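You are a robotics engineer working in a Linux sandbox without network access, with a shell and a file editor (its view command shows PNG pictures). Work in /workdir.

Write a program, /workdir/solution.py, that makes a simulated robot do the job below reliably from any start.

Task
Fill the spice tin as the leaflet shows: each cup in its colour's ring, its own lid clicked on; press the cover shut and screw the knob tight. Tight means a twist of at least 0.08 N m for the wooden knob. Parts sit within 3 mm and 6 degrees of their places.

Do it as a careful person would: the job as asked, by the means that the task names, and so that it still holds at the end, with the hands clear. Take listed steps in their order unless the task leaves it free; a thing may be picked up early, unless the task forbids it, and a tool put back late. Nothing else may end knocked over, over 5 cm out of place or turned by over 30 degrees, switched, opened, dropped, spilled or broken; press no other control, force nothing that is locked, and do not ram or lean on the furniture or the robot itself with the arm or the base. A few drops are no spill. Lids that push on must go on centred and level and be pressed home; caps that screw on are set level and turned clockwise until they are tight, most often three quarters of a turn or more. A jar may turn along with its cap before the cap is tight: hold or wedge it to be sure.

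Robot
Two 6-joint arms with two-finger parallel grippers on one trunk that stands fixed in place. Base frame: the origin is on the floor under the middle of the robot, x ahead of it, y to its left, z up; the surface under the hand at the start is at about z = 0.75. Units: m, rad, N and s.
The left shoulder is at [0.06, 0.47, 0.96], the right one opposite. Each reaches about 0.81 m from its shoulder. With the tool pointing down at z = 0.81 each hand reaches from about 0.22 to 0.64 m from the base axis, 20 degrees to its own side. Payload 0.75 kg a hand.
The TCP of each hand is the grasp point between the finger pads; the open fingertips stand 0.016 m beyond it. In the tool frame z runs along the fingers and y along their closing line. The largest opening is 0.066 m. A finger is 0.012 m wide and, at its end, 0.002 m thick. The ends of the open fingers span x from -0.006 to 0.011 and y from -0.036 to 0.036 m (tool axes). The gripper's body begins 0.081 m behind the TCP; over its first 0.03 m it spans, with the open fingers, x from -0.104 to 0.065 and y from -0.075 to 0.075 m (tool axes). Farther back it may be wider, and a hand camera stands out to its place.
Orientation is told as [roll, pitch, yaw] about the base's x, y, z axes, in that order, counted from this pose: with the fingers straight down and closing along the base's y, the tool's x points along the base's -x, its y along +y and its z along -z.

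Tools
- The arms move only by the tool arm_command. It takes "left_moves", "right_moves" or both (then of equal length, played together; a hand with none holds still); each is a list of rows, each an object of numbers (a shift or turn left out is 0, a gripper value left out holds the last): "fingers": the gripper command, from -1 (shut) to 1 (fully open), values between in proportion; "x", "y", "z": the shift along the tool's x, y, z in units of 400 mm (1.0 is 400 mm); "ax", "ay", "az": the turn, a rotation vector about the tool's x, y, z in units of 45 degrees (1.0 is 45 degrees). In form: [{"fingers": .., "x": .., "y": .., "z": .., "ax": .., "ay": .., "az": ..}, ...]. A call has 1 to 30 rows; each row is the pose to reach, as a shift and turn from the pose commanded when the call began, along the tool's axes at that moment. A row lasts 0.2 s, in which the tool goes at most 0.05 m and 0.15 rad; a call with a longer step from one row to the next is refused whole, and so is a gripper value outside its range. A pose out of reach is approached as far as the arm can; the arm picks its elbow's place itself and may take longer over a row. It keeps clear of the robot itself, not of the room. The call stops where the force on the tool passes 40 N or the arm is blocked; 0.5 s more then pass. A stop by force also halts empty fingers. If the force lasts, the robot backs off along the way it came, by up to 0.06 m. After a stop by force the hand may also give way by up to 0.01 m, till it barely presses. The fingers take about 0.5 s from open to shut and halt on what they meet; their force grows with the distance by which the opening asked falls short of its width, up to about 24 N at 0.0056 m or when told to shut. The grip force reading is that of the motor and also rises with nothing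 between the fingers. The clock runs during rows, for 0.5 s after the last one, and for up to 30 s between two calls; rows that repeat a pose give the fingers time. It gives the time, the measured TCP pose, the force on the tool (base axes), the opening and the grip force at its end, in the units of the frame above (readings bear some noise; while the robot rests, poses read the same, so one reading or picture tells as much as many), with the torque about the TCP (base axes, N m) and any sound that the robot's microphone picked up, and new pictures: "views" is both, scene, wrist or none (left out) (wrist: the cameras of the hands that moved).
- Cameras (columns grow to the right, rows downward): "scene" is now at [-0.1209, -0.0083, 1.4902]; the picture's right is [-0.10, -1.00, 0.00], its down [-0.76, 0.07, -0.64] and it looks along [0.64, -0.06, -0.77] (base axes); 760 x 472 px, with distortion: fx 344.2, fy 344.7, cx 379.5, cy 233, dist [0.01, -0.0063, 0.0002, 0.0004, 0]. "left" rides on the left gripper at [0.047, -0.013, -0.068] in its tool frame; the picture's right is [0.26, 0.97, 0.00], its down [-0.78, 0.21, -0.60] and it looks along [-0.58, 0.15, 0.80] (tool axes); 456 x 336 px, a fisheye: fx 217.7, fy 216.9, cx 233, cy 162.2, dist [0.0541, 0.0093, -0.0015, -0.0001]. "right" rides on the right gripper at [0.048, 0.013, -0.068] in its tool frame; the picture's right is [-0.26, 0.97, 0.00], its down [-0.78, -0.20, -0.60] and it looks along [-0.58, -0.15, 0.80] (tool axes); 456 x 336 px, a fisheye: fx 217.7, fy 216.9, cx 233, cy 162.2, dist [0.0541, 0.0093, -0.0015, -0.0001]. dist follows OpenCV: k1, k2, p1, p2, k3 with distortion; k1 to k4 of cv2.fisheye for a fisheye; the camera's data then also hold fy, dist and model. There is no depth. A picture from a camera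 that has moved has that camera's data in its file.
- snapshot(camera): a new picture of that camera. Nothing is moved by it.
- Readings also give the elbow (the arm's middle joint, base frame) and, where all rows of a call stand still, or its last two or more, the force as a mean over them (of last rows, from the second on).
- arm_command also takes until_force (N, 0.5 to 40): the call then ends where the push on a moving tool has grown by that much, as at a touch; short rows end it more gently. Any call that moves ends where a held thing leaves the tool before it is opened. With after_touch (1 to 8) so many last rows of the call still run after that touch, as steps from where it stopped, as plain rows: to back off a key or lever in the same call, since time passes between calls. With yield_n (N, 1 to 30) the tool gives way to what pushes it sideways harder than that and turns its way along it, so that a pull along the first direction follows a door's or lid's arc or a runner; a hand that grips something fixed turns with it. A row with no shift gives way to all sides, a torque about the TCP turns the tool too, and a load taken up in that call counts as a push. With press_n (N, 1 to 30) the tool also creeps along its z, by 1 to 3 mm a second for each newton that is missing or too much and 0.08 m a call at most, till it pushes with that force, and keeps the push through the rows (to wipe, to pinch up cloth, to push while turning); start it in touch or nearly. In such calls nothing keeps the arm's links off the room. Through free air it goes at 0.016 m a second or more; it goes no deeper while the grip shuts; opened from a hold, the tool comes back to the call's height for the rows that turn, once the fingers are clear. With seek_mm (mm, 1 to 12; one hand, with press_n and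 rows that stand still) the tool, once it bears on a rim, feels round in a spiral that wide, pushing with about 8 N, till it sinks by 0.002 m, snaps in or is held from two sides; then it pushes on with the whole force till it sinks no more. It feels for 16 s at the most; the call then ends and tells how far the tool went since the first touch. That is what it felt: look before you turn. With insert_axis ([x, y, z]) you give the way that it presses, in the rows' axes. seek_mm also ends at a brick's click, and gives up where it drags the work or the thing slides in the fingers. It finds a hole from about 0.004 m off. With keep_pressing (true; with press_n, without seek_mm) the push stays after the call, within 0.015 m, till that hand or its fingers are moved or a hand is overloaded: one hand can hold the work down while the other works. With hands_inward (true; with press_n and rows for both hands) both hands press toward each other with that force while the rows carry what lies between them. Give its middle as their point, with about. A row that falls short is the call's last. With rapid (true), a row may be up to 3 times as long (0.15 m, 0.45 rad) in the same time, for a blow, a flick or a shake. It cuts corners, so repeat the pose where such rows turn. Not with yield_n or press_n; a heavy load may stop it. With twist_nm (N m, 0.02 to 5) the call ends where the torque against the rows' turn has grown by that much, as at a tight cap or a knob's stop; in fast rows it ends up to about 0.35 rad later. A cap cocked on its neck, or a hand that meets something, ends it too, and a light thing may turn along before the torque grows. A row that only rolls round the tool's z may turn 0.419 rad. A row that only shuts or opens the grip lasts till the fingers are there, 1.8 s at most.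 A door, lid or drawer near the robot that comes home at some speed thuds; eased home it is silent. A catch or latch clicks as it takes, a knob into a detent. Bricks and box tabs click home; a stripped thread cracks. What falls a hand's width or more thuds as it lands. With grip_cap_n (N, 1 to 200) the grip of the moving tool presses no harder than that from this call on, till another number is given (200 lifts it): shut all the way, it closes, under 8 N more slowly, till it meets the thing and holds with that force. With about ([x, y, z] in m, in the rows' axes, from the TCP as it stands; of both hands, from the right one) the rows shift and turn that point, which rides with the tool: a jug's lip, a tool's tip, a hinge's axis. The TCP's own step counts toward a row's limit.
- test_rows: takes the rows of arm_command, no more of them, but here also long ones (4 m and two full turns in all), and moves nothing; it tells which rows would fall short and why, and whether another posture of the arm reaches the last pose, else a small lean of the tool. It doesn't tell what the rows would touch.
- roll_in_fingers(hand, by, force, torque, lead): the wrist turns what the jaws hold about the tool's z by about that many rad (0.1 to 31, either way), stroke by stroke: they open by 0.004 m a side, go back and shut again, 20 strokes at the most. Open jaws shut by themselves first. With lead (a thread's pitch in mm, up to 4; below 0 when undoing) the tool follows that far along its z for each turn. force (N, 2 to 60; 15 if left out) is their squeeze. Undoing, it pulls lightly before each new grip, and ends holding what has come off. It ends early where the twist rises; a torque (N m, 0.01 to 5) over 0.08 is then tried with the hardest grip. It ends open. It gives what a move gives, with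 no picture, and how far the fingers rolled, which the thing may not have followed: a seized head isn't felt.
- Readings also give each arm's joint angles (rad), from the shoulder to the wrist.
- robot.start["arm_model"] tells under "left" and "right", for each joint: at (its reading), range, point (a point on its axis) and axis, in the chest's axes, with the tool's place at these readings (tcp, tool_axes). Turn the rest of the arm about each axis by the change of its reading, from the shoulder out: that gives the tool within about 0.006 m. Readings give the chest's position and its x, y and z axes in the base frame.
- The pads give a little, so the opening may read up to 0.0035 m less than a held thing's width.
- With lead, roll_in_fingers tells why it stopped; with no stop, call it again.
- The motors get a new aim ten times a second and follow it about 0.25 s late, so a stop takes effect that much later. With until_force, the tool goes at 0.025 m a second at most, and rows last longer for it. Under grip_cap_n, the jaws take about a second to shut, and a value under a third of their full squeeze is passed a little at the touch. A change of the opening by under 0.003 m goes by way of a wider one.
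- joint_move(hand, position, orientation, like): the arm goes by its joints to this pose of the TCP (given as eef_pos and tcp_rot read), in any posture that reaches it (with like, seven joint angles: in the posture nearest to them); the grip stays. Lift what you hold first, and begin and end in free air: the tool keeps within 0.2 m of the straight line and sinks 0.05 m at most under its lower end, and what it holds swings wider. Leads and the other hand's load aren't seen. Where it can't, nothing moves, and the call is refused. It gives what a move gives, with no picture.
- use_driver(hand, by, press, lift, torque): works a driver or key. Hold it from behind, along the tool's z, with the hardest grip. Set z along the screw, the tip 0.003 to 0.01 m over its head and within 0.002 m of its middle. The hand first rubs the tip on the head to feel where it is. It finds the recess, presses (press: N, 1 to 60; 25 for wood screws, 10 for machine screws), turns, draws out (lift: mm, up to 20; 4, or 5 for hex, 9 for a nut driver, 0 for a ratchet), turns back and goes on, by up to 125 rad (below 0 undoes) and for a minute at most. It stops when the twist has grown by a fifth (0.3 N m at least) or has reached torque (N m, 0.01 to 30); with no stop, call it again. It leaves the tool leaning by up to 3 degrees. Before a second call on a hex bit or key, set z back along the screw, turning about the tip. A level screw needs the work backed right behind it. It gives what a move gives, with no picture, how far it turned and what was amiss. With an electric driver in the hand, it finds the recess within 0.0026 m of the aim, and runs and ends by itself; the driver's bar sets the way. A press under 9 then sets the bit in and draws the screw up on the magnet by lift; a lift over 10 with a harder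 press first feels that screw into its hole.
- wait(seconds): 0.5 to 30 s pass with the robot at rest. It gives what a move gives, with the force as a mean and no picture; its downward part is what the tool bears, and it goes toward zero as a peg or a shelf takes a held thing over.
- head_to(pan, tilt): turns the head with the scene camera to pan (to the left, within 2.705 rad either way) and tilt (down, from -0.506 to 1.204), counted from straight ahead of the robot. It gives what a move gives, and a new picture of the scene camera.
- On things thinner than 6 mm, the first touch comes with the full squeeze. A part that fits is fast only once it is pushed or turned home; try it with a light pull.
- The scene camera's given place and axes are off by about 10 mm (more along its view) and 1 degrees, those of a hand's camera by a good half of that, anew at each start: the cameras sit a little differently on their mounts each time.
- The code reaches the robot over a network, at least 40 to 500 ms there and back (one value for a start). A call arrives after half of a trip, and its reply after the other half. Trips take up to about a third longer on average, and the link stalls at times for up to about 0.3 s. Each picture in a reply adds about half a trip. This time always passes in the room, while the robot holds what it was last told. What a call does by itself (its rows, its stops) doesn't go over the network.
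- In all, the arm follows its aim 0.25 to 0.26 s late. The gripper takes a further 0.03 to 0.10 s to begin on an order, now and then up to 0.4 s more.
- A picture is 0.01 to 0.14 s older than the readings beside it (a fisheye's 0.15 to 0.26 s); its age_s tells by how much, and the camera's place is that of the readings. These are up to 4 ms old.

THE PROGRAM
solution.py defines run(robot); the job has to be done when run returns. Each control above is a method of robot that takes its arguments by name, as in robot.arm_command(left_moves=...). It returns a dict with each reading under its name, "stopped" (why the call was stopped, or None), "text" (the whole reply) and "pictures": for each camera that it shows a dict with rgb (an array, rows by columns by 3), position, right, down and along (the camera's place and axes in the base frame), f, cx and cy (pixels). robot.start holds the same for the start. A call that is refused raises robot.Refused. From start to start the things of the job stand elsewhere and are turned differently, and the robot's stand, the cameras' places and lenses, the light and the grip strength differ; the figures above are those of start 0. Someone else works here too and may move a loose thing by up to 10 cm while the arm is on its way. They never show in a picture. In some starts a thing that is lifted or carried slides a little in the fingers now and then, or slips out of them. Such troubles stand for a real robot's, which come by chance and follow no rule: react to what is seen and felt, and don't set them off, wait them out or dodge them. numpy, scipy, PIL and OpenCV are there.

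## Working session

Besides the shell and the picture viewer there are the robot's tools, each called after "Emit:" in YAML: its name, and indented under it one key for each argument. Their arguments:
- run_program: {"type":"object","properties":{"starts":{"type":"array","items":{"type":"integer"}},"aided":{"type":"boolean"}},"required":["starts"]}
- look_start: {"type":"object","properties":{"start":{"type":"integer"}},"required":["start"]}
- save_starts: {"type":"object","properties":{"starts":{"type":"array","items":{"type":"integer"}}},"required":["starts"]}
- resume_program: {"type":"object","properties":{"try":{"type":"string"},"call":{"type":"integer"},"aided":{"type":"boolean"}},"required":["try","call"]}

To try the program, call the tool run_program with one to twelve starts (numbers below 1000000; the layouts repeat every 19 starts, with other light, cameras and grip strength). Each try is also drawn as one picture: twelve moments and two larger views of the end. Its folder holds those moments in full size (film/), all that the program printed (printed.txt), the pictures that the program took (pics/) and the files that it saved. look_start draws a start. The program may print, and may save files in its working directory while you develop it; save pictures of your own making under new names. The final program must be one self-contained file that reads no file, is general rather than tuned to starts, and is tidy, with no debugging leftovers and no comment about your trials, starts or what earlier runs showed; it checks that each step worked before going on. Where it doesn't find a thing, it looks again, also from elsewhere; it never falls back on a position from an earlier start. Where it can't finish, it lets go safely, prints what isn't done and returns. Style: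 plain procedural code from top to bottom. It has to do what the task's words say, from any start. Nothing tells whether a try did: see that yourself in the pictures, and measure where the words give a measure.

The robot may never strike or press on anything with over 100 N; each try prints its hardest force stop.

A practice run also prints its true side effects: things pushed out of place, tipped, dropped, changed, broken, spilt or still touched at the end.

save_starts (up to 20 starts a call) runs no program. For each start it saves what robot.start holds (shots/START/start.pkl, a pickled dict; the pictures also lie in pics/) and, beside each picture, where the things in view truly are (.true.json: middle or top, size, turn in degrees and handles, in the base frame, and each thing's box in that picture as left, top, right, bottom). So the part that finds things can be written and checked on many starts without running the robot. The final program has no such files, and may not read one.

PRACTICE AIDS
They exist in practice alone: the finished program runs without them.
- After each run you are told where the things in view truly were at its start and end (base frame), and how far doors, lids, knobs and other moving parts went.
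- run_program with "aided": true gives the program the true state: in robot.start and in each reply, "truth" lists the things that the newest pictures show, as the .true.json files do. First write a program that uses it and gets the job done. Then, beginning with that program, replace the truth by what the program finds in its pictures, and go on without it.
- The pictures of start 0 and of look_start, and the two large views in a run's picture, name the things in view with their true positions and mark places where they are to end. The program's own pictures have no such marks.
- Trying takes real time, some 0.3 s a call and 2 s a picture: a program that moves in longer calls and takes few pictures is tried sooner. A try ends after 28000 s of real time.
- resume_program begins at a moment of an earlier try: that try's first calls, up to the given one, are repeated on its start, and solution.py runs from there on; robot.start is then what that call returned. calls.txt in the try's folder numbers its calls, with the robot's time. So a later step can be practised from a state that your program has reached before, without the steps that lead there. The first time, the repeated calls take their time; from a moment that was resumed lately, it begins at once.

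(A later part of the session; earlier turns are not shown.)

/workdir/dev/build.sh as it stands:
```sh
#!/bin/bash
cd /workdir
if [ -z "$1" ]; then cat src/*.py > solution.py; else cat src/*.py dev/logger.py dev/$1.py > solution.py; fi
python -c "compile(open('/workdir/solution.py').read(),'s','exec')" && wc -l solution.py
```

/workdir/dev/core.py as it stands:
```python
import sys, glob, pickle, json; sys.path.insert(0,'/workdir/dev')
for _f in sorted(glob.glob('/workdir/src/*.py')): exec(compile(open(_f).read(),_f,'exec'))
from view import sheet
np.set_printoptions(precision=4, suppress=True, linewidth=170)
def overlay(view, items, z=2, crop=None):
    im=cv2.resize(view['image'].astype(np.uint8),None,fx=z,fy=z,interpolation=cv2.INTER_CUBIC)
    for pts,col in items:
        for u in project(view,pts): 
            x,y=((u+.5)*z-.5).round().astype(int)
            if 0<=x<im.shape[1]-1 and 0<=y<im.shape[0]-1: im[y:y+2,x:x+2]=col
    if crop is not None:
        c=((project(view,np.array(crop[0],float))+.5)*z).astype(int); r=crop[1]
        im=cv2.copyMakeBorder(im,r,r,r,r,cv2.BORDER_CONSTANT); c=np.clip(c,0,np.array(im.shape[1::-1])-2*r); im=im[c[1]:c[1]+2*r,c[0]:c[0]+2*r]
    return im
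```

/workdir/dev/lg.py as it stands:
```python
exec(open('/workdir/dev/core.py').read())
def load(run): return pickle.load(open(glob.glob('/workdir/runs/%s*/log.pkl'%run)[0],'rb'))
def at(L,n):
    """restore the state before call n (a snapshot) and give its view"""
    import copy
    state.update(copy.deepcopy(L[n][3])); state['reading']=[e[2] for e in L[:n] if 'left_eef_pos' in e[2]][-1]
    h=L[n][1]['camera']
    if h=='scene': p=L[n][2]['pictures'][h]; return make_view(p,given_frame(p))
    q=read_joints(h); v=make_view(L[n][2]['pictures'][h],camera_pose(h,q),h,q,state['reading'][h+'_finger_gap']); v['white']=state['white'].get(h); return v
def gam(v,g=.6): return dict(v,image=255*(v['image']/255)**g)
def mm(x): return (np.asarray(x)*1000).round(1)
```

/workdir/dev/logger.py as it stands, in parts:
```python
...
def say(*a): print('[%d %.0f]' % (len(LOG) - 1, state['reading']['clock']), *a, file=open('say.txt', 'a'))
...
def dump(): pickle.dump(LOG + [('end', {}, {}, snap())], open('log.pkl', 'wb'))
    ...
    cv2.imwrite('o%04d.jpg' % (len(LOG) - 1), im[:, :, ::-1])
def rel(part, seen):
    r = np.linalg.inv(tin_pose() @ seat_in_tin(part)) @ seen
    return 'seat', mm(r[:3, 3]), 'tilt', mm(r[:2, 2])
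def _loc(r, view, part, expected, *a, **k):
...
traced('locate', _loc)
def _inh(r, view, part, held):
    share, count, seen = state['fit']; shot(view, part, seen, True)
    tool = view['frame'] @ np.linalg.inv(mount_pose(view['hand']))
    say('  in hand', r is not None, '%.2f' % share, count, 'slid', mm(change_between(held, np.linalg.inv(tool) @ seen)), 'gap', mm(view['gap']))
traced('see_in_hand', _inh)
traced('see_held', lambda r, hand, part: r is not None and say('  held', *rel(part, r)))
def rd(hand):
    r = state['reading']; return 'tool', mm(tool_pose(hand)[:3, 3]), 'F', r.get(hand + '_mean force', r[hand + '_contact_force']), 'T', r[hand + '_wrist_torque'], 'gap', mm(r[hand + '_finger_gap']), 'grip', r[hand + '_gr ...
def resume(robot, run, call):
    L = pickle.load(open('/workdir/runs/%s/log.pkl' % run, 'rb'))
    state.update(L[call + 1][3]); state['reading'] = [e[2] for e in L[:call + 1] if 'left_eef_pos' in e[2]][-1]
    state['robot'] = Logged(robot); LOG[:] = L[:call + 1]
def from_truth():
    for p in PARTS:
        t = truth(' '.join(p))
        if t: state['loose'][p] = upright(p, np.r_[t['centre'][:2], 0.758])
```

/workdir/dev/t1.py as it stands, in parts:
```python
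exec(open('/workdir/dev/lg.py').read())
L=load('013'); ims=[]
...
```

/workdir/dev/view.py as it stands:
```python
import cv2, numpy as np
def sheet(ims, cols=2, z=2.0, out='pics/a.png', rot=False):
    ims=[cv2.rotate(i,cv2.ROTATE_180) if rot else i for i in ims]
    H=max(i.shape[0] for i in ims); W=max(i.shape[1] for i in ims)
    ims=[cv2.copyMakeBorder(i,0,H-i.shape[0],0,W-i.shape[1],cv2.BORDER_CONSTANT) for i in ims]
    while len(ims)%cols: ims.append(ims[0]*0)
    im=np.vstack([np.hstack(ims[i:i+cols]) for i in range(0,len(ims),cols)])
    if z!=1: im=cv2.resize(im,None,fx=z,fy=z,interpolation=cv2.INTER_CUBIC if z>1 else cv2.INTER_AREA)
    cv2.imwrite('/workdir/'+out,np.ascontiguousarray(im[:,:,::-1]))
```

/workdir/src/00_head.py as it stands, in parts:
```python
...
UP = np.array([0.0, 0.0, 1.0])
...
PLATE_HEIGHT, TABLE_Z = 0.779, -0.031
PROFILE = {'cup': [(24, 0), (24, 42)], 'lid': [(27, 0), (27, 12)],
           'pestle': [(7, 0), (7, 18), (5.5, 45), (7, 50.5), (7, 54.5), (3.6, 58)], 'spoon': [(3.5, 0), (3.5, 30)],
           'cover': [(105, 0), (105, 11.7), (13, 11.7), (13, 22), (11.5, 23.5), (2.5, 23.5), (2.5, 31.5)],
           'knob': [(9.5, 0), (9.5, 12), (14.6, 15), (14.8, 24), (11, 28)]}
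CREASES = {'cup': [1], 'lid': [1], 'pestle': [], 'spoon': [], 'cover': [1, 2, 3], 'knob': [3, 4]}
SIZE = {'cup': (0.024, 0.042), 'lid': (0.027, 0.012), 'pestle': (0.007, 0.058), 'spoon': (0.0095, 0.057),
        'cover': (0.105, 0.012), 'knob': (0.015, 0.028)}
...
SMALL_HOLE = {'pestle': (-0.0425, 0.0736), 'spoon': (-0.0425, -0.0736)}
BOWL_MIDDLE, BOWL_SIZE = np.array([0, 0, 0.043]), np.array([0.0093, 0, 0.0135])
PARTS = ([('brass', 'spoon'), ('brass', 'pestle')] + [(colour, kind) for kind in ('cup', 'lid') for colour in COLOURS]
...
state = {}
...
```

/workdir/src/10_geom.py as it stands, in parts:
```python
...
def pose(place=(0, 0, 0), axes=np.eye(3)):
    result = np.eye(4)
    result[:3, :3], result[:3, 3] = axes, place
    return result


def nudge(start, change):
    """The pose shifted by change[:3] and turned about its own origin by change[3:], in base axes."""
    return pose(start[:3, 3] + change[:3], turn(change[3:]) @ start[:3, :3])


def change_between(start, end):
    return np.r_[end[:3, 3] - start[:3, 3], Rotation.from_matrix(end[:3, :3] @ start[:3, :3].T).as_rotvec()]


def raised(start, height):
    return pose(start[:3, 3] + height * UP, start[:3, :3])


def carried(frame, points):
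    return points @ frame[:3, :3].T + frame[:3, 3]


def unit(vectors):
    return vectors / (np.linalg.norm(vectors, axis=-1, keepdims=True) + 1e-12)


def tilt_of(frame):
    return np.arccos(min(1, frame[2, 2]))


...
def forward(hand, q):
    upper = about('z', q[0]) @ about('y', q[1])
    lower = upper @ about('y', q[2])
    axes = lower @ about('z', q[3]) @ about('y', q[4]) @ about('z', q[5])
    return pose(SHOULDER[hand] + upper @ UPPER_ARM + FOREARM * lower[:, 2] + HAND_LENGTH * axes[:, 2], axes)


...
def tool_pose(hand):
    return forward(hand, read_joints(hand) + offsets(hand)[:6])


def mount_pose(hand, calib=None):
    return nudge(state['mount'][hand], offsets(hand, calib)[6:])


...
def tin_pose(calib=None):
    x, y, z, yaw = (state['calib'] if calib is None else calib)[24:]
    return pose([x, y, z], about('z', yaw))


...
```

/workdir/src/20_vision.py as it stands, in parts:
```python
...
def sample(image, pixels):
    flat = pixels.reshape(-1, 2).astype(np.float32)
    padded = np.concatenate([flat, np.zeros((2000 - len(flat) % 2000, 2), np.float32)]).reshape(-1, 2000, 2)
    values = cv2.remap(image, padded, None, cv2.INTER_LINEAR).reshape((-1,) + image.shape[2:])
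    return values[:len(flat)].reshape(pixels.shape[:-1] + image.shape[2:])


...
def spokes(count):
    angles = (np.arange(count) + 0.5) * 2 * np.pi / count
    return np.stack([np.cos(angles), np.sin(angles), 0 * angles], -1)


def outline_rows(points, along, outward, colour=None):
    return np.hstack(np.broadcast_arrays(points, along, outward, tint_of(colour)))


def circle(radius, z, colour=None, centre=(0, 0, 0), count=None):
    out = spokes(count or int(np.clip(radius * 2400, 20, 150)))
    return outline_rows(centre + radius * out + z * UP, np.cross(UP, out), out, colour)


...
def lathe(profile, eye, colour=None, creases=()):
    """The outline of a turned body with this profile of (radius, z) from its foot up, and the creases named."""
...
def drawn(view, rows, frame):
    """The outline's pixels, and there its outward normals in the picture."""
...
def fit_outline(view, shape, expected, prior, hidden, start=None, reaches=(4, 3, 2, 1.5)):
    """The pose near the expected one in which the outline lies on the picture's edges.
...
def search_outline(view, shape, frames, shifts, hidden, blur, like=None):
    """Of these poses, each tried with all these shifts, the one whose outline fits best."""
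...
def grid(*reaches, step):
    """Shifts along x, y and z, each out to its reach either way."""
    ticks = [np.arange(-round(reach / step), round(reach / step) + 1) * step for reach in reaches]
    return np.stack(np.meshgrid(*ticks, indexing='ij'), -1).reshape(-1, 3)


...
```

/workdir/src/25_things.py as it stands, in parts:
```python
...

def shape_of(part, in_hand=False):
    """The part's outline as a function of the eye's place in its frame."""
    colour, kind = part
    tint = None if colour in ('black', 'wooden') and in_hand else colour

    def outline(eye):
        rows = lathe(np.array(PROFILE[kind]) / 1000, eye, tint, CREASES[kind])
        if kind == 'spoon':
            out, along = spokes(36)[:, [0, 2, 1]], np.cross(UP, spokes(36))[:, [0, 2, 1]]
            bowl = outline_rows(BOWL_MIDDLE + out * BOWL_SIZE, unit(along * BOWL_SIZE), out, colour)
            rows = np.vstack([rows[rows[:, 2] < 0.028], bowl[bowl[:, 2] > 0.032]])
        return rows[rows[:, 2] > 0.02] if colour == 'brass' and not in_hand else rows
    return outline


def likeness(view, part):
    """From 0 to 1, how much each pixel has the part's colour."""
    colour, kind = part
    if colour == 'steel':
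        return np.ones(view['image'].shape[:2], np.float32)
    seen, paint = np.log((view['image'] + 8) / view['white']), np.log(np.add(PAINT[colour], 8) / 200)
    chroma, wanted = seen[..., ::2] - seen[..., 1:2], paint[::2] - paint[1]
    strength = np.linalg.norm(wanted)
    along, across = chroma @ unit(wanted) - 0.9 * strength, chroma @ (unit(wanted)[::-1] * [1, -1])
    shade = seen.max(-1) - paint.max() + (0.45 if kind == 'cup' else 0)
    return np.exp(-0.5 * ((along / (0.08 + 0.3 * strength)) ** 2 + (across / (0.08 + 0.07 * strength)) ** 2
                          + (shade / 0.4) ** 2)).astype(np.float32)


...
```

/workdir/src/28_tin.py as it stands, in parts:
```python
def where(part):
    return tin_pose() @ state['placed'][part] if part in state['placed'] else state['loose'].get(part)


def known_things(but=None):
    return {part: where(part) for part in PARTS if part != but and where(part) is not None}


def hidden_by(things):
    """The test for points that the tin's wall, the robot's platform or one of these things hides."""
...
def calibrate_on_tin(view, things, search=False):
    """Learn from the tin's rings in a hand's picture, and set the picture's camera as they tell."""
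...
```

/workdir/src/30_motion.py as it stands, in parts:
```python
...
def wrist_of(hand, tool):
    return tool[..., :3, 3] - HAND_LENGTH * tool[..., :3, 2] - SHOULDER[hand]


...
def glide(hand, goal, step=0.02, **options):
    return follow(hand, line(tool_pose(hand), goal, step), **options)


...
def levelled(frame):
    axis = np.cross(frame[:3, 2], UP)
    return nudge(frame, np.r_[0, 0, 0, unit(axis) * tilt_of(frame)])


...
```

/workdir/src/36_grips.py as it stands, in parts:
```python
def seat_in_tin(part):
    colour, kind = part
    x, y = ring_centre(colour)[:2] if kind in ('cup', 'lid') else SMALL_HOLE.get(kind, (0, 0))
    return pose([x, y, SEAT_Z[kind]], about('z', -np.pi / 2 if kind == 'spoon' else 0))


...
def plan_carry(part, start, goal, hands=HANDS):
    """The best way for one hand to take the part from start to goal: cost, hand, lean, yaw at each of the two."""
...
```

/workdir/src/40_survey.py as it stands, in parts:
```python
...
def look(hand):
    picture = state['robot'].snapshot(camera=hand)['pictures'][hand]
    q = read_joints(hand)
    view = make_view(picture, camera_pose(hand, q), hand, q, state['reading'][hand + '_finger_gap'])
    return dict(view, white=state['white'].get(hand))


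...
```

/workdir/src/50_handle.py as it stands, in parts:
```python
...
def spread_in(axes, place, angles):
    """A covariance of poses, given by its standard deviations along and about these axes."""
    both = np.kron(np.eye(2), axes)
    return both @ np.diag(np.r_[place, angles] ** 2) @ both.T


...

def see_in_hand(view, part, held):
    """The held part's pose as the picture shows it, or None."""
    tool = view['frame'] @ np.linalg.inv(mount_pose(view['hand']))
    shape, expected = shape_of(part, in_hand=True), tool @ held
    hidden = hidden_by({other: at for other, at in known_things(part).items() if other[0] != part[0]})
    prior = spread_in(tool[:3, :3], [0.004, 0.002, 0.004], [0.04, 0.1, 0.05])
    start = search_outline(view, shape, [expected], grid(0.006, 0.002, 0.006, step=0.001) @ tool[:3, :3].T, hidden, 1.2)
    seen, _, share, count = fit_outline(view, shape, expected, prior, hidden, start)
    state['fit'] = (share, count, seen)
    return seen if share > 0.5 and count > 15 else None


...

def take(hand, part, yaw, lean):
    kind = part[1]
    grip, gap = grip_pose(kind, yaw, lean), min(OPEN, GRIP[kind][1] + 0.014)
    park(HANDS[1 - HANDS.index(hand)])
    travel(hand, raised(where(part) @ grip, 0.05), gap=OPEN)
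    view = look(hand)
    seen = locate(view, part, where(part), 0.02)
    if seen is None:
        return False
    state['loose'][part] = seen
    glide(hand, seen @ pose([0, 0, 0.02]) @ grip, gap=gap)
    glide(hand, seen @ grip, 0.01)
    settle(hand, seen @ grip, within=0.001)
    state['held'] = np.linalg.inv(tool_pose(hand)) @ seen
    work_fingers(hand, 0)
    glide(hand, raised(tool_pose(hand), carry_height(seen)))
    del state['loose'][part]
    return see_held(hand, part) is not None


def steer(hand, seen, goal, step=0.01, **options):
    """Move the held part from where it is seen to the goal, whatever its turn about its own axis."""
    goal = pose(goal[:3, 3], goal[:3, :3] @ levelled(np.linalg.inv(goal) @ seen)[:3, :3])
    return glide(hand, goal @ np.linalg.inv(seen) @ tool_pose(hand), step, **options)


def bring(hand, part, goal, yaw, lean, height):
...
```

```bash
cd /workdir && cat > dev/t4.py <<'E'
exec(open('/workdir/dev/core.py').read())
np.set_printoptions(formatter={'float':lambda x:'%6.1f'%x},linewidth=200)
D=pickle.load(open('runs/014_start1/d.pkl','rb'))
print(D[0][1]*1e3,D[0][2],np.linalg.norm(wrist_of('left',forward('left',D[0][1]))))
for i,(a,q,j) in enumerate(D[:36]):
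    j=np.array(j); dj=(j-D[max(i-1,0)][2])*1e3
    print('%4.0f'%((a[0]-D[0][0][0])*1e3),'dj',dj,'dq',(q-D[max(i-1,0)][1])*1e3,'miss',change_between(forward('left',a),forward('left',q))*1e3)
E
python dev/t4.py
```

```text
[-1037.2  842.0  778.3   38.9 1534.3 -102.6] [1.037, 0.843, 0.0, 0.778, -0.04, 1.534, 0.103] 0.5803549093379605
   0 dj [   0.0    0.0    0.0    0.0    0.0    0.0    0.0] dq [   0.0    0.0    0.0    0.0    0.0    0.0] miss [  -4.5    0.3   -8.1   14.5   12.8   -7.8]
   4 dj [  -4.0   10.0    0.0  -12.0   -5.0   11.0   -4.0] dq [   4.5   10.3  -10.8    6.3    8.1    2.7] miss [  -3.8    0.5   -9.6   18.6   12.7   -5.8]
   8 dj [  -7.0    2.0    0.0   -2.0   -2.0   -2.0   -5.0] dq [   5.3    3.5   -6.5    2.1    3.0    5.4] miss [  -3.1    0.0   -8.6   14.2   12.3   -5.9]
  12 dj [   0.0    5.0    0.0   -7.0   -7.0    7.0   -3.0] dq [   1.4    3.6   -1.5    6.6    3.4    2.4] miss [  -4.0   -0.2   -9.1   16.7   10.9   -7.0]
  16 dj [  -5.0    2.0    0.0    0.0    0.0   -2.0   -4.0] dq [   5.2    2.5   -3.4    0.1    0.7    4.2] miss [  -3.8   -0.8   -8.5   11.0   12.1   -6.0]
  20 dj [  -5.0    5.0    0.0   -3.0   -7.0    7.0   -3.0] dq [   4.2    4.9   -3.2    6.5    5.6    4.4] miss [  -3.6    0.0   -9.2   15.1   11.8   -6.2]
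  24 dj [  -2.0    6.0    0.0   -9.0   -7.0   11.0   -4.0] dq [   2.0    6.5   -9.3    6.5   10.1    2.6] miss [  -4.2   -0.1   -9.0   19.2   11.5   -6.5]
  28 dj [  -5.0    0.0    0.0    4.0    0.0   -9.0   -5.0] dq [   6.1   -1.1    4.6    0.6   -8.9    5.5] miss [  -3.3   -0.7   -8.8    9.5    9.5   -6.6]
  32 dj [  -7.0    8.0    0.0  -12.0    0.0   14.0   -7.0] dq [   5.5    9.7  -12.3    1.4   14.3    6.5] miss [  -3.4   -0.0   -9.5   14.6   16.1   -6.8]
  36 dj [  -2.0    7.0    0.0  -11.0   -5.0   10.0   -3.0] dq [   2.5    5.3   -7.7    4.6    9.5    3.2] miss [  -4.2   -0.1   -9.1   17.5   17.2   -7.1]
  32 dj [   0.0    2.0    0.0    0.0    0.0   -8.0    1.0] dq [   0.8    0.6   -1.2   -1.4   -8.6    0.2] miss [  -0.6    0.3  -10.2   14.8   12.5   -6.9]
  28 dj [   0.0   -2.0    0.0   11.0    1.0  -11.0    4.0] dq [  -0.9    0.7    9.0   -0.2   -9.3   -5.5] miss [   1.3    2.0  -14.3   20.5   11.5   -2.7]
  24 dj [   0.0    2.0    0.0   -2.0    0.0    5.0    0.0] dq [  -0.3    0.7   -1.8   -0.4    6.1    0.1] miss [   3.1    4.4  -15.1   30.2   13.5   -2.6]
  20 dj [   5.0   -2.0    0.0    0.0    7.0    0.0    3.0] dq [  -3.7   -0.3   -0.2   -7.1   -0.8   -3.7] miss [   2.7    4.1  -16.0   30.9   17.4   -2.4]
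  16 dj [   6.0    0.0    0.0    0.0    4.0   -7.0    9.0] dq [  -6.7   -0.1    0.6   -2.8   -7.2   -7.2] miss [   2.3    2.4  -17.2   29.2   14.5   -2.2]
  12 dj [   3.0    0.0    0.0    2.0    2.0    2.0    4.0] dq [  -2.5   -1.7    2.5   -2.3    0.3   -4.4] miss [   3.0    3.6  -18.0   34.5   15.5   -0.1]
   8 dj [   4.0   -7.0    0.0   15.0    5.0  -17.0    5.0] dq [  -4.6   -7.0   18.3   -5.5  -18.5   -4.6] miss [   2.4    3.2  -20.6   30.9   14.9   -1.0]
   4 dj [   7.0   -1.0    0.0    4.0    0.0   -2.0    5.0] dq [  -6.1   -1.6    3.0   -0.2   -1.1   -6.2] miss [   1.8    3.4  -21.6   36.6   13.7   -0.9]
   0 dj [   0.0    0.0    0.0    0.0   10.0    3.0    0.0] dq [  -0.7    0.2   -1.6  -10.4    4.5   -1.1] miss [   2.0    4.3  -22.3   39.4   22.8    0.1]
  -4 dj [   3.0   -4.0    0.0    0.0    4.0   -5.0    3.0] dq [  -3.3   -1.2   -2.7   -4.4   -3.5   -2.3] miss [   2.9    3.5  -21.9   36.5   21.3   -0.8]
  -8 dj [   3.0  -10.0    0.0   17.0    3.0  -12.0    6.0] dq [  -3.5  -11.7   18.6   -3.6  -12.1   -4.8] miss [   2.7    4.5  -22.0   35.7   20.1    0.1]
 -12 dj [   7.0    0.0    0.0    0.0    0.0    0.0    5.0] dq [  -5.5   -3.1    4.5    0.1   -3.2   -4.7] miss [   2.6    4.7  -22.6   39.7   17.4   -0.9]
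 -16 dj [   2.0   -2.0    0.0    0.0    4.0   -4.0    5.0] dq [  -3.4   -0.7   -2.2   -2.5   -2.3   -5.4] miss [   3.5    4.3  -22.6   39.5   15.4    1.0]
 -20 dj [   4.0    0.0    0.0    0.0    9.0    4.0    4.0] dq [  -3.4    0.2   -0.9   -9.6    4.7   -2.8] miss [   2.4    4.6  -23.6   43.7   24.1    0.9]
 -12 dj [   0.0   -5.0    0.0    9.0   -6.0  -11.0   -4.0] dq [  -0.2   -3.1    7.0    5.9  -10.3    2.3] miss [  -1.4    1.2  -21.8   29.9   18.8   -1.9]
  -4 dj [  -2.0    1.0    0.0  -12.0   -8.0   20.0   -3.0] dq [   2.6   -1.7   -8.2   10.4   15.9    3.6] miss [  -4.1    0.7  -16.2   29.3   15.8   -2.8]
   4 dj [  -9.0    0.0    0.0   -2.0   -9.0    0.0   -9.0] dq [   9.1    3.1   -6.3    7.2    3.6    8.0] miss [  -3.4    0.2  -14.0   22.2   12.9   -1.8]
  12 dj [ -10.0    0.0    0.0    0.0   -2.0    5.0  -10.0] dq [   9.7   -1.5    3.0    1.8    3.2    9.8] miss [  -4.0    0.7  -12.0   16.1   16.7   -1.9]
  20 dj [  -7.0    4.0    0.0  -11.0  -14.0    9.0   -7.0] dq [   7.0    2.8   -9.4   14.1    7.5    7.0] miss [  -3.1    0.4   -8.6   13.1    7.8   -2.3]
  28 dj [ -11.0   16.0    0.0  -20.0    0.0   17.0  -11.0] dq [  10.5   16.7  -23.6    0.2   19.4    9.8] miss [  -3.0   -0.0   -8.9   12.7   17.0   -0.5]
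  36 dj [  -7.0    8.0    0.0   -9.0  -10.0   11.0  -10.0] dq [   8.2   10.0  -10.1   10.7   12.0   13.1] miss [  -2.7    0.7   -9.3   17.5   17.3   -5.1]
  20 dj [   6.0   -1.0    0.0   14.0   12.0  -21.0    7.0] dq [  -5.6   -1.2   13.7  -12.6  -22.0   -7.0] miss [   3.1    3.7  -17.0   25.3   18.2   -4.3]
   4 dj [  17.0   -9.0    0.0   15.0   16.0  -14.0   17.0] dq [ -17.7  -10.2   18.6  -17.1  -15.8  -18.1] miss [   1.7    3.8  -21.0   32.2   22.8   -3.8]
 -12 dj [  17.0  -16.0    0.0   20.0   10.0  -18.0   17.0] dq [ -17.5  -16.1   17.2   -9.1  -15.4  -17.8] miss [   2.2    4.2  -21.3   37.6   17.0   -3.9]
 -28 dj [  16.0  -21.0    0.0   21.0   18.0  -19.0   18.0] dq [ -15.9  -20.9   23.0  -18.2  -20.8  -17.5] miss [   1.8    4.0  -20.6   34.3   16.7   -2.4]
 -26 dj [   0.0    0.0    0.0    0.0    0.0    0.0    0.0] dq [  -0.2   -0.4    0.0   -0.0    0.4   -0.1] miss [   0.4    3.2  -19.9   31.5   17.5   -2.4]
```

```bash
cd /workdir && cat > dev/t3.py <<'E'
exec(open('/workdir/dev/lg.py').read())
L12=load('012'); L13=load('013')
def shp(part,tint,prof,crease,inner):
    colour,kind=part
    def f(eye):
        rows=lathe(np.array(prof)/1000,eye,colour if tint else None,crease)
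        if inner: rows=np.vstack([rows,circle(inner[0]/1e3,inner[1]/1e3)])
        return rows
    return f
A=[(24,0),(24,41.5),(23.5,42)]
for prof,crease,inner in ((PROFILE['cup'],[1],None),(A,[],(22.2,41.8)),(A,[],(22.0,41.5)),(A,[],(22.4,41.8)),(A,[],(22,42)),(A,[1],(22.2,41.8)),([(23.5,0),(24,.5)]+A[1:],[],(22.2,41.8))):
  print(prof,crease,inner)
  for L,ns,ref,part,tint in ((L12,(41,43,45,47,49,51),43,('black','cup'),0),(L13,(40,42,44,46,50,54),42,('yellow','cup'),1),(L13,(40,42,44,46,50,54),42,('yellow','cup'),0)):
    out=[]
    for n in ns:
        v=at(L,n); tool=tool_pose('left'); F=tool@L[ref][3]['held']; shape=shp(part,tint,prof,crease,inner)
        prior=spread_in(tool[:3,:3],[0.004,0.002,0.004],[0.04,0.1,0.05]); hid=hidden_by({})
        start=search_outline(v,shape,[F],grid(0.006,0.002,0.006,step=0.001)@tool[:3,:3].T,hid,1.0)
        seen,_,share,c=fit_outline(v,shape,F,prior,hid,start,reaches=(3,2,1.5,1.5))
        d=change_between(L[ref][3]['held'],np.linalg.inv(tool)@seen)*1e3
        out.append('%.2f[%.1f %.1f %.1f|%d %d]'%(share,*d[:5]))
    print('  ',' '.join(out))
E
python dev/t3.py
```

```text
[(24, 0), (24, 42)] [1] None
   0.96[-0.0 0.0 0.0|0 0] 0.85[-0.3 0.0 0.6|1 -3] 0.61[-0.7 -0.8 1.5|21 -10] 0.64[-0.4 -0.7 1.4|21 -1] 0.65[-0.6 -0.4 1.6|10 -5] 0.65[-0.9 -0.5 1.7|15 -12]
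   0.87[-0.0 0.0 0.0|0 0] 0.68[0.0 -0.1 -1.0|-4 -5] 0.66[-0.4 -0.9 -0.5|14 -9] 0.55[-1.9 -0.7 1.5|23 31] 0.60[-2.2 -0.8 1.7|25 26] 0.73[-1.1 -0.8 -0.2|15 -19]
   0.89[-0.0 0.0 0.0|0 0] 0.64[-0.5 0.0 1.5|15 6] 0.80[0.4 0.0 -1.4|-6 0] 0.75[0.4 -0.5 -1.2|3 2] 0.69[0.1 0.5 1.0|-7 12] 0.72[0.2 0.3 0.9|-2 14]
[(24, 0), (24, 41.5), (23.5, 42)] [] (22.2, 41.8)
   0.73[0.1 -0.0 -0.4|1 12] 0.66[0.0 -0.1 -0.9|4 7] 0.84[-0.1 -0.6 -0.8|16 5] 0.80[0.1 -0.5 -0.9|10 10] 0.82[-0.1 -0.4 -0.7|9 8] 0.58[-0.2 -1.3 0.7|26 17]
   0.71[0.1 -0.0 -0.3|0 18] 0.78[0.2 -0.1 -1.4|1 12] 0.71[0.1 -0.3 -1.2|5 12] 0.66[-0.1 -0.4 -1.1|8 9] 0.75[-0.3 -0.5 -1.0|11 7] 0.72[-0.0 -0.6 -1.2|13 11]
   0.71[0.1 -0.0 -0.4|0 18] 0.81[0.2 -0.1 -1.3|0 13] 0.76[0.4 -0.0 -1.4|0 17] 0.81[0.5 -0.4 -1.4|8 20] 0.80[0.5 -0.4 -1.5|7 20] 0.72[0.2 -0.5 -1.3|11 15]
[(24, 0), (24, 41.5), (23.5, 42)] [] (22.0, 41.5)
   0.73[0.1 -0.0 -0.4|4 10] 0.58[0.1 -0.2 -1.6|2 3] 0.81[-0.1 -0.6 -1.4|14 0] 0.78[0.2 -0.5 -1.6|9 5] 0.79[0.0 -0.4 -1.4|8 4] 0.70[0.0 -0.3 -1.4|5 4]
   0.67[0.1 -0.0 -0.4|0 15] 0.73[0.3 -0.1 -1.7|0 9] 0.71[0.4 -0.1 -1.7|0 12] 0.68[0.9 -0.3 -2.0|2 22] 0.68[0.6 -0.4 -1.7|5 17] 0.71[0.5 -0.1 -1.8|0 16]
   0.67[0.1 -0.0 -0.4|0 15] 0.77[0.3 -0.1 -1.8|-1 9] 0.79[0.6 0.0 -1.9|-2 14] 0.82[0.9 -0.4 -2.0|5 22] 0.78[0.9 -0.4 -2.0|4 22] 0.72[0.6 -0.1 -1.8|0 16]
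[(24, 0), (24, 41.5), (23.5, 42)] [] (22.4, 41.8)
   0.69[0.1 -0.0 -0.3|3 18] 0.69[-0.0 -0.0 -0.4|5 13] 0.73[-0.2 -0.6 -0.3|17 12] 0.64[0.1 -0.4 -0.4|11 17] 0.64[-0.2 -0.4 -0.3|13 14] 0.60[-0.2 -1.2 0.8|28 22]
   0.72[0.1 -0.0 -0.2|0 23] 0.79[0.3 -0.0 -1.3|2 17] 0.71[-0.2 -0.9 -0.8|20 13] 0.66[-1.0 -0.9 -0.3|21 2] 0.72[-1.3 -0.5 -0.3|13 -1] 0.68[-0.8 -0.6 -0.6|16 5]
   0.71[0.1 -0.0 -0.2|0 23] 0.77[0.3 0.1 -0.9|0 21] 0.75[0.3 -0.0 -1.1|1 22] 0.81[0.7 -0.5 -1.1|11 30] 0.74[0.6 -0.4 -1.5|8 24] 0.66[-0.1 -0.7 -1.0|16 15]
[(24, 0), (24, 41.5), (23.5, 42)] [] (22, 42)
   0.74[0.1 -0.0 -0.5|1 6] 0.64[0.0 -0.1 -1.0|1 1] 0.84[-0.2 -0.7 -1.0|14 -2] 0.81[0.1 -0.5 -1.2|8 2] 0.84[-0.1 -0.4 -1.0|7 0] 0.76[-0.1 -0.2 -1.1|2 0]
   0.73[0.1 -0.0 -0.4|-1 11] 0.75[0.2 -0.2 -1.5|0 5] 0.71[0.1 -0.3 -1.4|3 4] 0.66[0.2 -0.4 -1.4|6 6] 0.70[-0.1 -0.5 -1.2|8 2] 0.71[0.1 -0.6 -1.4|11 6]
   0.73[0.1 -0.0 -0.4|-1 11] 0.77[0.2 -0.1 -1.5|0 5] 0.78[0.4 -0.1 -1.6|-2 10] 0.79[0.5 -0.5 -1.6|7 13] 0.78[0.5 -0.5 -1.6|6 13] 0.73[0.2 -0.6 -1.4|9 7]
[(24, 0), (24, 41.5), (23.5, 42)] [1] (22.2, 41.8)
   0.68[0.1 -0.0 -0.5|0 2] 0.58[0.0 -0.1 -0.9|5 6] 0.77[-0.2 -0.7 -0.9|19 -3] 0.74[0.1 -0.5 -1.1|13 4] 0.75[-0.1 -0.5 -0.8|12 5] 0.47[-0.3 -1.1 0.6|15 8]
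   0.61[0.1 -0.0 -0.3|0 18] 0.68[0.2 -0.1 -1.4|1 12] 0.64[-0.1 -0.8 -1.1|20 6] 0.58[0.0 -0.4 -1.2|8 11] 0.61[-0.2 -0.5 -1.0|11 8] 0.59[0.1 -0.6 -1.3|13 13]
   0.62[0.1 -0.0 -0.4|0 18] 0.71[0.2 -0.1 -1.3|0 13] 0.67[0.5 -0.0 -1.5|0 17] 0.71[0.7 -0.4 -1.6|9 22] 0.72[0.9 -0.4 -1.8|6 25] 0.67[1.1 -0.6 -1.9|11 26]
[(23.5, 0), (24, 0.5), (24, 41.5), (23.5, 42)] [] (22.2, 41.8)
   0.71[0.2 -0.1 -0.5|2 14] 0.67[0.2 -0.2 -0.9|5 9] 0.81[-0.0 -0.6 -0.8|16 7] 0.78[0.2 -0.5 -1.0|11 12] 0.79[0.1 -0.4 -0.8|9 10] 0.57[0.1 -1.6 0.4|33 20]
   0.71[0.3 -0.1 -0.4|1 20] 0.80[0.4 -0.2 -1.4|2 15] 0.72[0.3 -0.3 -1.4|4 15] 0.64[-0.1 -0.4 -1.1|8 9] 0.76[-0.2 -0.6 -1.0|12 9] 0.71[-0.4 -0.4 -1.0|9 6]
   0.71[0.3 -0.1 -0.4|1 20] 0.80[0.4 -0.1 -1.4|1 16] 0.78[0.6 -0.0 -1.5|0 19] 0.81[0.6 -0.4 -1.4|8 21] 0.82[0.7 -0.4 -1.7|6 22] 0.72[0.3 -0.6 -1.4|11 16]
```

```bash
cd /workdir && cat > dev/t5.py <<'E'
exec(open('/workdir/dev/t3.py').read().split("A=[")[0])
A=[(24,0),(24,41.5),(23.5,42)]
from scipy.ndimage import map_coordinates
# edge profile across the black cup's far rim and a finger
v=at(L12,41); F=tool_pose('left')@L12[43][3]['held']
rows=shp(('black','cup'),0,A,[],None)(carried(np.linalg.inv(F),v['frame'][:3,3]))
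px,nn=drawn(v,rows,F); s=np.arange(-4,4.1,.5)
np.set_printoptions(formatter={'float':lambda x:'%5.0f'%x},linewidth=200)
for i in range(0,len(px),4): print(rows[i,:3]*1e3,sample(v['image'],px[i]+s[:,None]*nn[i])[:,1])
E
python dev/t5.py
```

```text
[   -5    23     2] [  111   112   114   116   118   123   129   146   165   188   207   220   226   230   229   229   228]
[   -5    23    19] [   88    89    91    93    94    97   108   121   149   177   200   220   228   230   231   230   230]
[   -5    23    35] [   54    54    53    54    56    70    89   120   153   186   210   228   232   234   234   235   234]
[  -16   -18    10] [   98    99   101   103   106   110   115   119   127   133   139   145   147   147   147   147   148]
[  -16   -18    27] [   55    65    72    79    82    84    84    80    74    63    51    39    28    32    37    44    50]
[   24     3    42] [   14    14    12    10    14    19    38    58    90   123   158   190   209   224   229   230   231]
[   -6    23     0] [  116   116   118   121   124   129   135   152   173   193   210   221   227   230   229   229   229]
[  -15    19     0] [  123   125   126   128   130   137   150   168   192   215   229   238   242   243   244   244   244]
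[  -22    10     0] [  100    99    98    97    96   113   131   165   202   221   237   240   242   242   242   242   242]
[  -24     0     0] [   87    87    86    86    88    99   114   144   176   200   221   226   229   229   229   229   230]
[  -22   -10     0] [   96    96    97    97    97    98   104   122   143   165   180   192   197   197   196   196   195]
[   24     4    42] [   14    14    13    14    16    23    34    52    77   105   138   167   190   209   216   222   224]
[   20    14    42] [    6     7     7     8    13    19    28    51    81   119   158   197   222   239   244   238   230]
[   12    21    42] [   12    13    14    17    20    22    23    22    21    18    16    16    17    18    19    20    22]
[    2    24    42] [   34    41    47    51    52    52    49    45    42    40    40    43    47    52    55    57    58]
[  -13   -20    42] [   31    34    35    35    31    26    21    15    18    20    26    31    34    38    37    36    38]
[   -3   -24    42] [   20    24    28    32    35    36    37    37    41    51    62    73    83    88    91    92    92]
[    7   -23    42] [   12    12    14    17    20    26    33    43    62    89   116   141   161   177   181   183   184]
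[   16   -18    42] [   11    12    12    12    12    16    22    28    33    34    34    33    35    38    47    56    74]
[   22    -9    42] [   13    13    13    13    13    17    22    38    58    87   119   148   174   187   195   197   196]
```

```bash
cd /workdir && python - <<'E'
s=open('src/25_things.py').read()
a=s.index('def shape_of'); b=s.index('def likeness')
s=s[:a]+'''def shape_of(part, in_hand=False):
    """The part's outline as a function of the eye's place in its frame."""
    colour, kind = part
    tint = None if in_hand and colour != 'brass' else colour

    def outline(eye):
        rows = lathe(np.array(PROFILE[kind]) / 1000, eye, tint, CREASES[kind])
        if kind == 'cup':
            mouth = circle(CUP_INNER, SIZE[kind][1])
            rows = np.vstack([rows, mouth[mouth[:, 6:9] @ unit(eye - SIZE[kind][1] * UP) > -0.15]])
        if kind == 'spoon':
            out, along = spokes(36)[:, [0, 2, 1]], np.cross(UP, spokes(36))[:, [0, 2, 1]]
            bowl = outline_rows(BOWL_MIDDLE + out * BOWL_SIZE, unit(along * BOWL_SIZE), out, colour)
            rows = np.vstack([rows[rows[:, 2] < 0.028], bowl[bowl[:, 2] > 0.032]])
        return rows[rows[:, 2] > 0.02] if colour == 'brass' and not in_hand else rows
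    return outline


'''+s[b:]
open('src/25_things.py','w').write(s)
s=open('src/00_head.py').read()
s=s.replace("'cup': [(24, 0), (24, 42)], 'lid': [(27, 0), (27, 12)],","'cup': [(24, 0), (24, 41.5), (23.5, 42)], 'lid': [(27, 0), (27, 11.3), (26.3, 12)],")
s=s.replace("CREASES = {'cup': [1],","CREASES = {'cup': [],")
s=s.replace("BOWL_MIDDLE, BOWL_SIZE =","CUP_INNER = 0.0221\nBOWL_MIDDLE, BOWL_SIZE =")
open('src/00_head.py','w').write(s)
s=open('src/50_handle.py').read()
a=s.index('def see_in_hand'); b=s.index('def take(')
s=s[:a]+'''def see_in_hand(view, part, held, settled):
    """The held part's pose as the picture shows it, or None. Once settled it counts as slid only if that fits far better."""
    tool = view['frame'] @ np.linalg.inv(mount_pose(view['hand']))
    shape, expected = shape_of(part, in_hand=True), tool @ held
    hidden = hidden_by({other: at for other, at in known_things(part).items() if other[0] != part[0]})
    prior = spread_in(tool[:3, :3], [0.004, 0.002, 0.004], [0.03, 0.1, 0.05])
    start = search_outline(view, shape, [expected], grid(0.006, 0.002, 0.006, step=0.001) @ tool[:3, :3].T, hidden, 1.0)
    seen, _, share, count = fit_outline(view, shape, expected, prior, hidden, start)
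    stayed = fit_outline(view, shape, expected, np.diag([0.0001] * 3 + [0.002] * 3) ** 2, hidden, reaches=(1.5,))[2]
    state['fit'] = (share, count, seen, stayed)
    if settled and stayed > max(0.35, share - 0.25):
        return expected
    return seen if share > 0.5 and count > 15 else None


def see_held(hand, part, settled=True):
    """Update how the part lies in the hand; gives its pose, tied to the tin where that is in view."""
    view = look(hand)
    seen = see_in_hand(view, part, state['held'], settled)
    if seen is None:
        return None
    in_camera = np.linalg.inv(view['frame']) @ seen
    calibrate_on_tin(view, {**known_things(part), part: seen})
    state['held'] = mount_pose(hand) @ in_camera
    return view['frame'] @ in_camera


'''+s[b:]
s=s.replace("return see_held(hand, part) is not None","return see_held(hand, part, settled=False) is not None")
s=s.replace('''    goal = pose(goal[:3, 3], goal[:3, :3] @ levelled(np.linalg.inv(goal) @ seen)[:3, :3])
''','''    goal = pose(goal[:3, 3], (levelled(seen) if tilt_of(seen) > 0.015 else seen)[:3, :3])
''')
open('src/50_handle.py','w').write(s)
s=open('dev/logger.py').read()
s=s.replace("""def _inh(r, view, part, held):
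    share, count, seen = state['fit']""","""def _inh(r, view, part, held, settled):
    share, count, seen, stayed = state['fit']""").replace("""r is not None, '%.2f' % share, count, 'slid'""","""r is not None, 'KEPT' if r is not None and r is not seen else 'NEW', '%.2f/%.2f' % (share, stayed), count, 'slid'""")
s=s.replace("""def rel(part, seen):
""","""def rel(part, seen):
    if seen is None: return ('unseen',)
""")
open('dev/logger.py','w').write(s)
E
cat > dev/e9.py <<'E'
def run(robot):
    try:
        resume(robot, '012_start1', 32); from_truth()
        part = ('yellow', 'cup'); goal = tin_pose() @ seat_in_tin(part)
        cost, hand, lean, y0, y1 = plan_carry(part, where(part), goal)
        say(part, cost, hand, lean, y0, y1)
        take(hand, part, y0, lean); say(*rd(hand))
        seen = bring(hand, part, goal, y1, lean, 0.035)
        for off in ((0, 0), (0.0015, 0), (0, 0.0015), (-0.0015, 0), (0, -0.0015), (0.0025, 0), (0, 0.0025), (-0.0025, 0), (0, -0.0025), (0, 0)):
            g = nudge(goal, np.r_[off, 0, 0, 0, 0])
            steer(hand, seen, raised(g, 0.029)); seen = see_held(hand, part)
            steer(hand, seen, raised(g, 0.022)); seen = see_held(hand, part)
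            say('DOWN', off, *rel(part, seen)); steer(hand, seen, raised(g, 0.008), 0.004); seen = see_held(hand, part); say('  =>', *rel(part, seen), *rd(hand))
            glide(hand, raised(tool_pose(hand), 0.04 - (seen - goal)[2, 3]), 0.01); seen = see_held(hand, part)
    finally:
        dump()
E
dev/build.sh e9
```

```text
1114 solution.py
```

Emit:
resume_program:
  try: "012_start1"
  call: 32
  aided: true

```text
start 1: the program crashed; ended at 77 s after 7 calls; force stops 0; side effects: spice ginger is still touched; picture: runs/015_start1/film.png
truly, at the start (base frame, m): green spice cup middle [0.31, 0.261, 0.779], turned -139.0 degrees; brown spice cup middle [0.435, 0.419, 0.777], turned 111.0 degrees; yellow spice cup middle [0.39, 0.16, 0.779], turned -90.0 degrees; red spice cup middle [0.23, 0.16, 0.779], turned -90.0 degrees; blue spice cup middle [0.39, 0.34, 0.779], turned -90.0 degrees; orange spice cup middle [0.307, 0.189, 0.779], turned -90.0 degrees; black spice cup middle [0.39, 0.25, 0.779], turned -90.0 degrees; brass spice spoon middle [0.47, 0.34, 0.786], turned -90.0 degrees; brass pestle middle [0.47, 0.16, 0.787], turned -90.0 degrees; green cup lid middle [0.23, -0.23, 0.764], turned -90.0 degrees; brown cup lid middle [0.23, 0.25, 0.764], turned -90.0 degrees; yellow cup lid middle [0.23, -0.39, 0.764], turned -90.0 degrees; red cup lid middle [0.23, -0.31, 0.764], turned -90.0 degrees; blue cup lid middle [0.288, 0.39, 0.764], turned 75.0 degrees; orange cup lid middle [0.23, -0.15, 0.764], turned -90.0 degrees; black cup lid middle [0.457, 0.222, 0.764], turned 8.0 degrees
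truly, at the end (base frame, m): green spice cup middle [0.31, 0.261, 0.779], turned -139.0 degrees; brown spice cup middle [0.435, 0.419, 0.777], turned 111.0 degrees; yellow spice cup middle [0.389, 0.161, 0.858], turned -90.0 degrees; red spice cup middle [0.23, 0.16, 0.779], turned -90.0 degrees; blue spice cup middle [0.39, 0.34, 0.779], turned -90.0 degrees; orange spice cup middle [0.307, 0.189, 0.779], turned -90.0 degrees; black spice cup middle [0.39, 0.25, 0.779], turned -90.0 degrees; brass spice spoon middle [0.47, 0.34, 0.786], turned -90.0 degrees; green cup lid middle [0.23, -0.23, 0.764], turned -90.0 degrees; brown cup lid middle [0.23, 0.25, 0.764], turned -90.0 degrees; yellow cup lid middle [0.23, -0.39, 0.764], turned -90.0 degrees; red cup lid middle [0.23, -0.31, 0.764], turned -90.0 degrees; blue cup lid middle [0.288, 0.39, 0.764], turned 75.0 degrees; orange cup lid middle [0.23, -0.15, 0.764], turned -90.0 degrees; black cup lid middle [0.457, 0.222, 0.764], turned 8.0 degrees; tin cover middle [0.428, -0.343, 0.775], turned 145.0 degrees
Traceback (most recent call last):
  File "solution.py", line 1105, in run
    take(hand, part, y0, lean); say(*rd(hand))
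    ~~~~^^^^^^^^^^^^^^^^^^^^^^
  File "solution.py", line 1011, in take
    return see_held(hand, part, settled=False) is not None
           ~~~~~~~~^^^^^^^^^^^^^^^^^^^^^^^^^^^
  File "solution.py", line 1061, in g
    r = f(*a, **k); after(r, *a, **k); return r
                    ~~~~~^^^^^^^^^^^^
TypeError: <lambda>() got an unexpected keyword argument 'settled'
```

```bash
cd /workdir && d=$(ls -d runs/* | tail -1); grep "DOWN\|=>\|NEW\|False\|!" $d/say.txt; grep "in hand" $d/say.txt | head -12
```

```text
[39 77]   in hand True NEW 0.86/0.35 69 slid [-0.5  0.9  0.3  7.4 -2.3  0. ] gap 45.3
[39 77]   in hand True NEW 0.86/0.35 69 slid [-0.5  0.9  0.3  7.4 -2.3  0. ] gap 45.3
```

```bash
cd /workdir && sed -i "s/lambda r, hand, part: r is not None/lambda r, hand, part, **k: r is not None/" dev/logger.py && dev/build.sh e9
```

```text
1114 solution.py
```

Emit:
resume_program:
  try: "012_start1"
  call: 32
  aided: true

```text
start 1: the program ran to its end; ended at 150 s after 98 calls; force stops 0; side effects: spice ginger is still touched; picture: runs/016_start1/film.png
truly, at the start (base frame, m): green spice cup middle [0.31, 0.261, 0.779], turned -139.0 degrees; brown spice cup middle [0.435, 0.419, 0.777], turned 111.0 degrees; yellow spice cup middle [0.39, 0.16, 0.779], turned -90.0 degrees; red spice cup middle [0.23, 0.16, 0.779], turned -90.0 degrees; blue spice cup middle [0.39, 0.34, 0.779], turned -90.0 degrees; orange spice cup middle [0.307, 0.189, 0.779], turned -90.0 degrees; black spice cup middle [0.39, 0.25, 0.779], turned -90.0 degrees; brass spice spoon middle [0.47, 0.34, 0.786], turned -90.0 degrees; brass pestle middle [0.47, 0.16, 0.787], turned -90.0 degrees; green cup lid middle [0.23, -0.23, 0.764], turned -90.0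 degrees; brown cup lid middle [0.23, 0.25, 0.764], turned -90.0 degrees; yellow cup lid middle [0.23, -0.39, 0.764], turned -90.0 degrees; red cup lid middle [0.23, -0.31, 0.764], turned -90.0 degrees; blue cup lid middle [0.288, 0.39, 0.764], turned 75.0 degrees; orange cup lid middle [0.23, -0.15, 0.764], turned -90.0 degrees; black cup lid middle [0.457, 0.222, 0.764], turned 8.0 degrees
truly, at the end (base frame, m): green spice cup middle [0.31, 0.261, 0.779], turned -139.0 degrees; brown spice cup middle [0.435, 0.419, 0.777], turned 111.0 degrees; yellow spice cup middle [0.406, 0.023, 0.824], turned 164.0 degrees; red spice cup middle [0.23, 0.16, 0.779], turned -90.0 degrees; blue spice cup middle [0.39, 0.34, 0.779], turned -90.0 degrees; orange spice cup middle [0.307, 0.189, 0.779], turned -90.0 degrees; black spice cup middle [0.39, 0.25, 0.779], turned -90.0 degrees; brass spice spoon middle [0.47, 0.34, 0.786], turned -90.0 degrees; brass pestle middle [0.47, 0.16, 0.787], turned -90.0 degrees; green cup lid middle [0.23, -0.23, 0.764], turned -90.0 degrees; brown cup lid middle [0.23, 0.25, 0.764], turned -90.0 degrees; yellow cup lid middle [0.23, -0.39, 0.764], turned -90.0 degrees; red cup lid middle [0.23, -0.31, 0.764], turned -90.0 degrees; blue cup lid middle [0.288, 0.39, 0.764], turned 75.0 degrees; orange cup lid middle [0.23, -0.15, 0.764], turned -90.0 degrees; black cup lid middle [0.457, 0.222, 0.764], turned 8.0 degrees
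```

```bash
cd /workdir && d=$(ls -d runs/* | tail -1); grep "DOWN\|=>\|NEW\|False\|!" $d/say.txt; grep "in hand" $d/say.txt | head -8
```

```text
[40 78]   in hand True NEW 0.88/0.76 70 slid [-0.7  0.1  0.6  3.  -4.3  0. ] gap 45.3
[54 92]   in hand True NEW 0.83/0.58 65 slid [ 0.5 -0.  -1.2 -1.5  1.4  0. ] gap 45.3
[54 92] DOWN (0, 0) seat [-0.1  0.8 23.9] tilt [-5.2 -1.3]
[56 94]   => seat [ 0.2 -0.4 11.9] tilt [-7.8  4. ] tool [403.4  17.  814.5] F [0.8, 0.1, 1.8] T [0.01, 0.06, -0.03] gap 45.3 grip 32.8
[62 98] DOWN (0.0015, 0) seat [ 2.4 -0.1 26.7] tilt [-11.1   6. ]
[64 100]   => seat [ 0.3 -0.3  9.6] tilt [-10.5   6.5] tool [403.2  17.3 811.9] F [0.1, -2.2, 2.5] T [0.04, 0.07, 0.0] gap 45.3 grip 32.2
[70 104] DOWN (0, 0.0015) seat [ 0.   2.3 24.4] tilt [-11.1   8.7]
[72 106]   => seat [ 0.3  0.  13.9] tilt [-16.1  14.1] tool [403.6  17.8 816. ] F [-0.2, -0.5, 3.0] T [0.05, 0.04, -0.11] gap 45.3 grip 32.5
[78 110] DOWN (-0.0015, 0) seat [-0.2 -0.  27.7] tilt [-15.9  14.5]
[80 112]   => seat [ 0.6 -0.2 13.9] tilt [-8.4 10.4] tool [403.6  17.7 816.1] F [-4.9, 4.7, 4.5] T [0.14, 0.02, 0.0] gap 45.3 grip 33.0
[86 116] DOWN (0, -0.0015) seat [-0.2  2.  22.6] tilt [ 2.4 -3.8]
[88 118]   => seat [ 2.6 -3.  16. ] tilt [-2.   2.1] tool [406.3  14.3 818.4] F [-8.2, 12.7, 4.5] T [0.07, 0.09, -0.07] gap 45.3 grip 32.7
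[94 122] DOWN (0.0025, 0) seat [ 1.1  1.4 21.9] tilt [-0.2  2.2]
[96 124]   => seat [-0.4  0.1  8.7] tilt [3.7 1.4] tool [403.2  17.5 811.1] F [-5.5, 3.7, 2.3] T [0.08, 0.05, 0.06] gap 45.3 grip 33.4
[102 128] DOWN (0, 0.0025) seat [ 0.4  2.9 25.5] tilt [-3.3 -0.4]
[104 130]   => seat [ 0.7  2.6 16.4] tilt [-7.4  3.3] tool [404.2  20.3 818.5] F [3.4, -5.6, 10.8] T [0.4, 0.17, 0.0] gap 45.3 grip 33.0
[110 134] DOWN (-0.0025, 0) seat [-1.4  0.  25.2] tilt [-4.8  2.1]
[112 136]   => seat [-1.1 -0.1 13.4] tilt [-11.7   7.8] tool [401.7  17.7 815.8] F [1.2, 0.0, 1.7] T [0.0, 0.05, -0.06] gap 45.3 grip 32.9
[118 141] DOWN (0, -0.0025) seat [-0.6 -0.9 23.4] tilt [-7.   1.5]
[120 142]   => seat [ 0.9 -3.  15.1] tilt [-10.    6.7] tool [403.5  15.2 818. ] F [-2.4, 2.3, 5.6] T [0.09, 0.13, -0.04] gap 45.3 grip 32.7
[126 146] DOWN (0, 0) seat [-1.3  1.  23.6] tilt [-6.5  0.4]
[128 148]   => seat [-0.3  0.4 10.8] tilt [-7.3  2.5] tool [402.4  18.4 813.7] F [-5.0, 5.2, 1.8] T [0.02, 0.04, 0.09] gap 45.3 grip 32.9
[40 78]   in hand True NEW 0.88/0.76 70 slid [-0.7  0.1  0.6  3.  -4.3  0. ] gap 45.3
[42 84]   in hand True KEPT 0.72/0.69 58 slid [-0.2  0.5  1.3 -4.6  6.2  0. ] gap 45.3
[44 86]   in hand True KEPT 0.84/0.72 65 slid [ 0.3 -0.1 -0.6  0.6  2.3  0. ] gap 45.3
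[46 87]   in hand True KEPT 0.76/0.79 61 slid [ 0.4  0.  -0.2  0.3  7.4  0. ] gap 45.3
[48 88]   in hand True KEPT 0.89/0.82 70 slid [ 0.3 -0.  -0.2  0.   5.5  0. ] gap 45.3
[50 89]   in hand True KEPT 0.75/0.65 59 slid [ 0.1  0.6  1.  -8.  10.   0.2] gap 45.3
[52 90]   in hand True KEPT 0.72/0.65 57 slid [ 0.1  0.5  1.2 -4.4 11.5  0.1] gap 45.3
[54 92]   in hand True NEW 0.83/0.58 65 slid [ 0.5 -0.  -1.2 -1.5  1.4  0. ] gap 45.3
```

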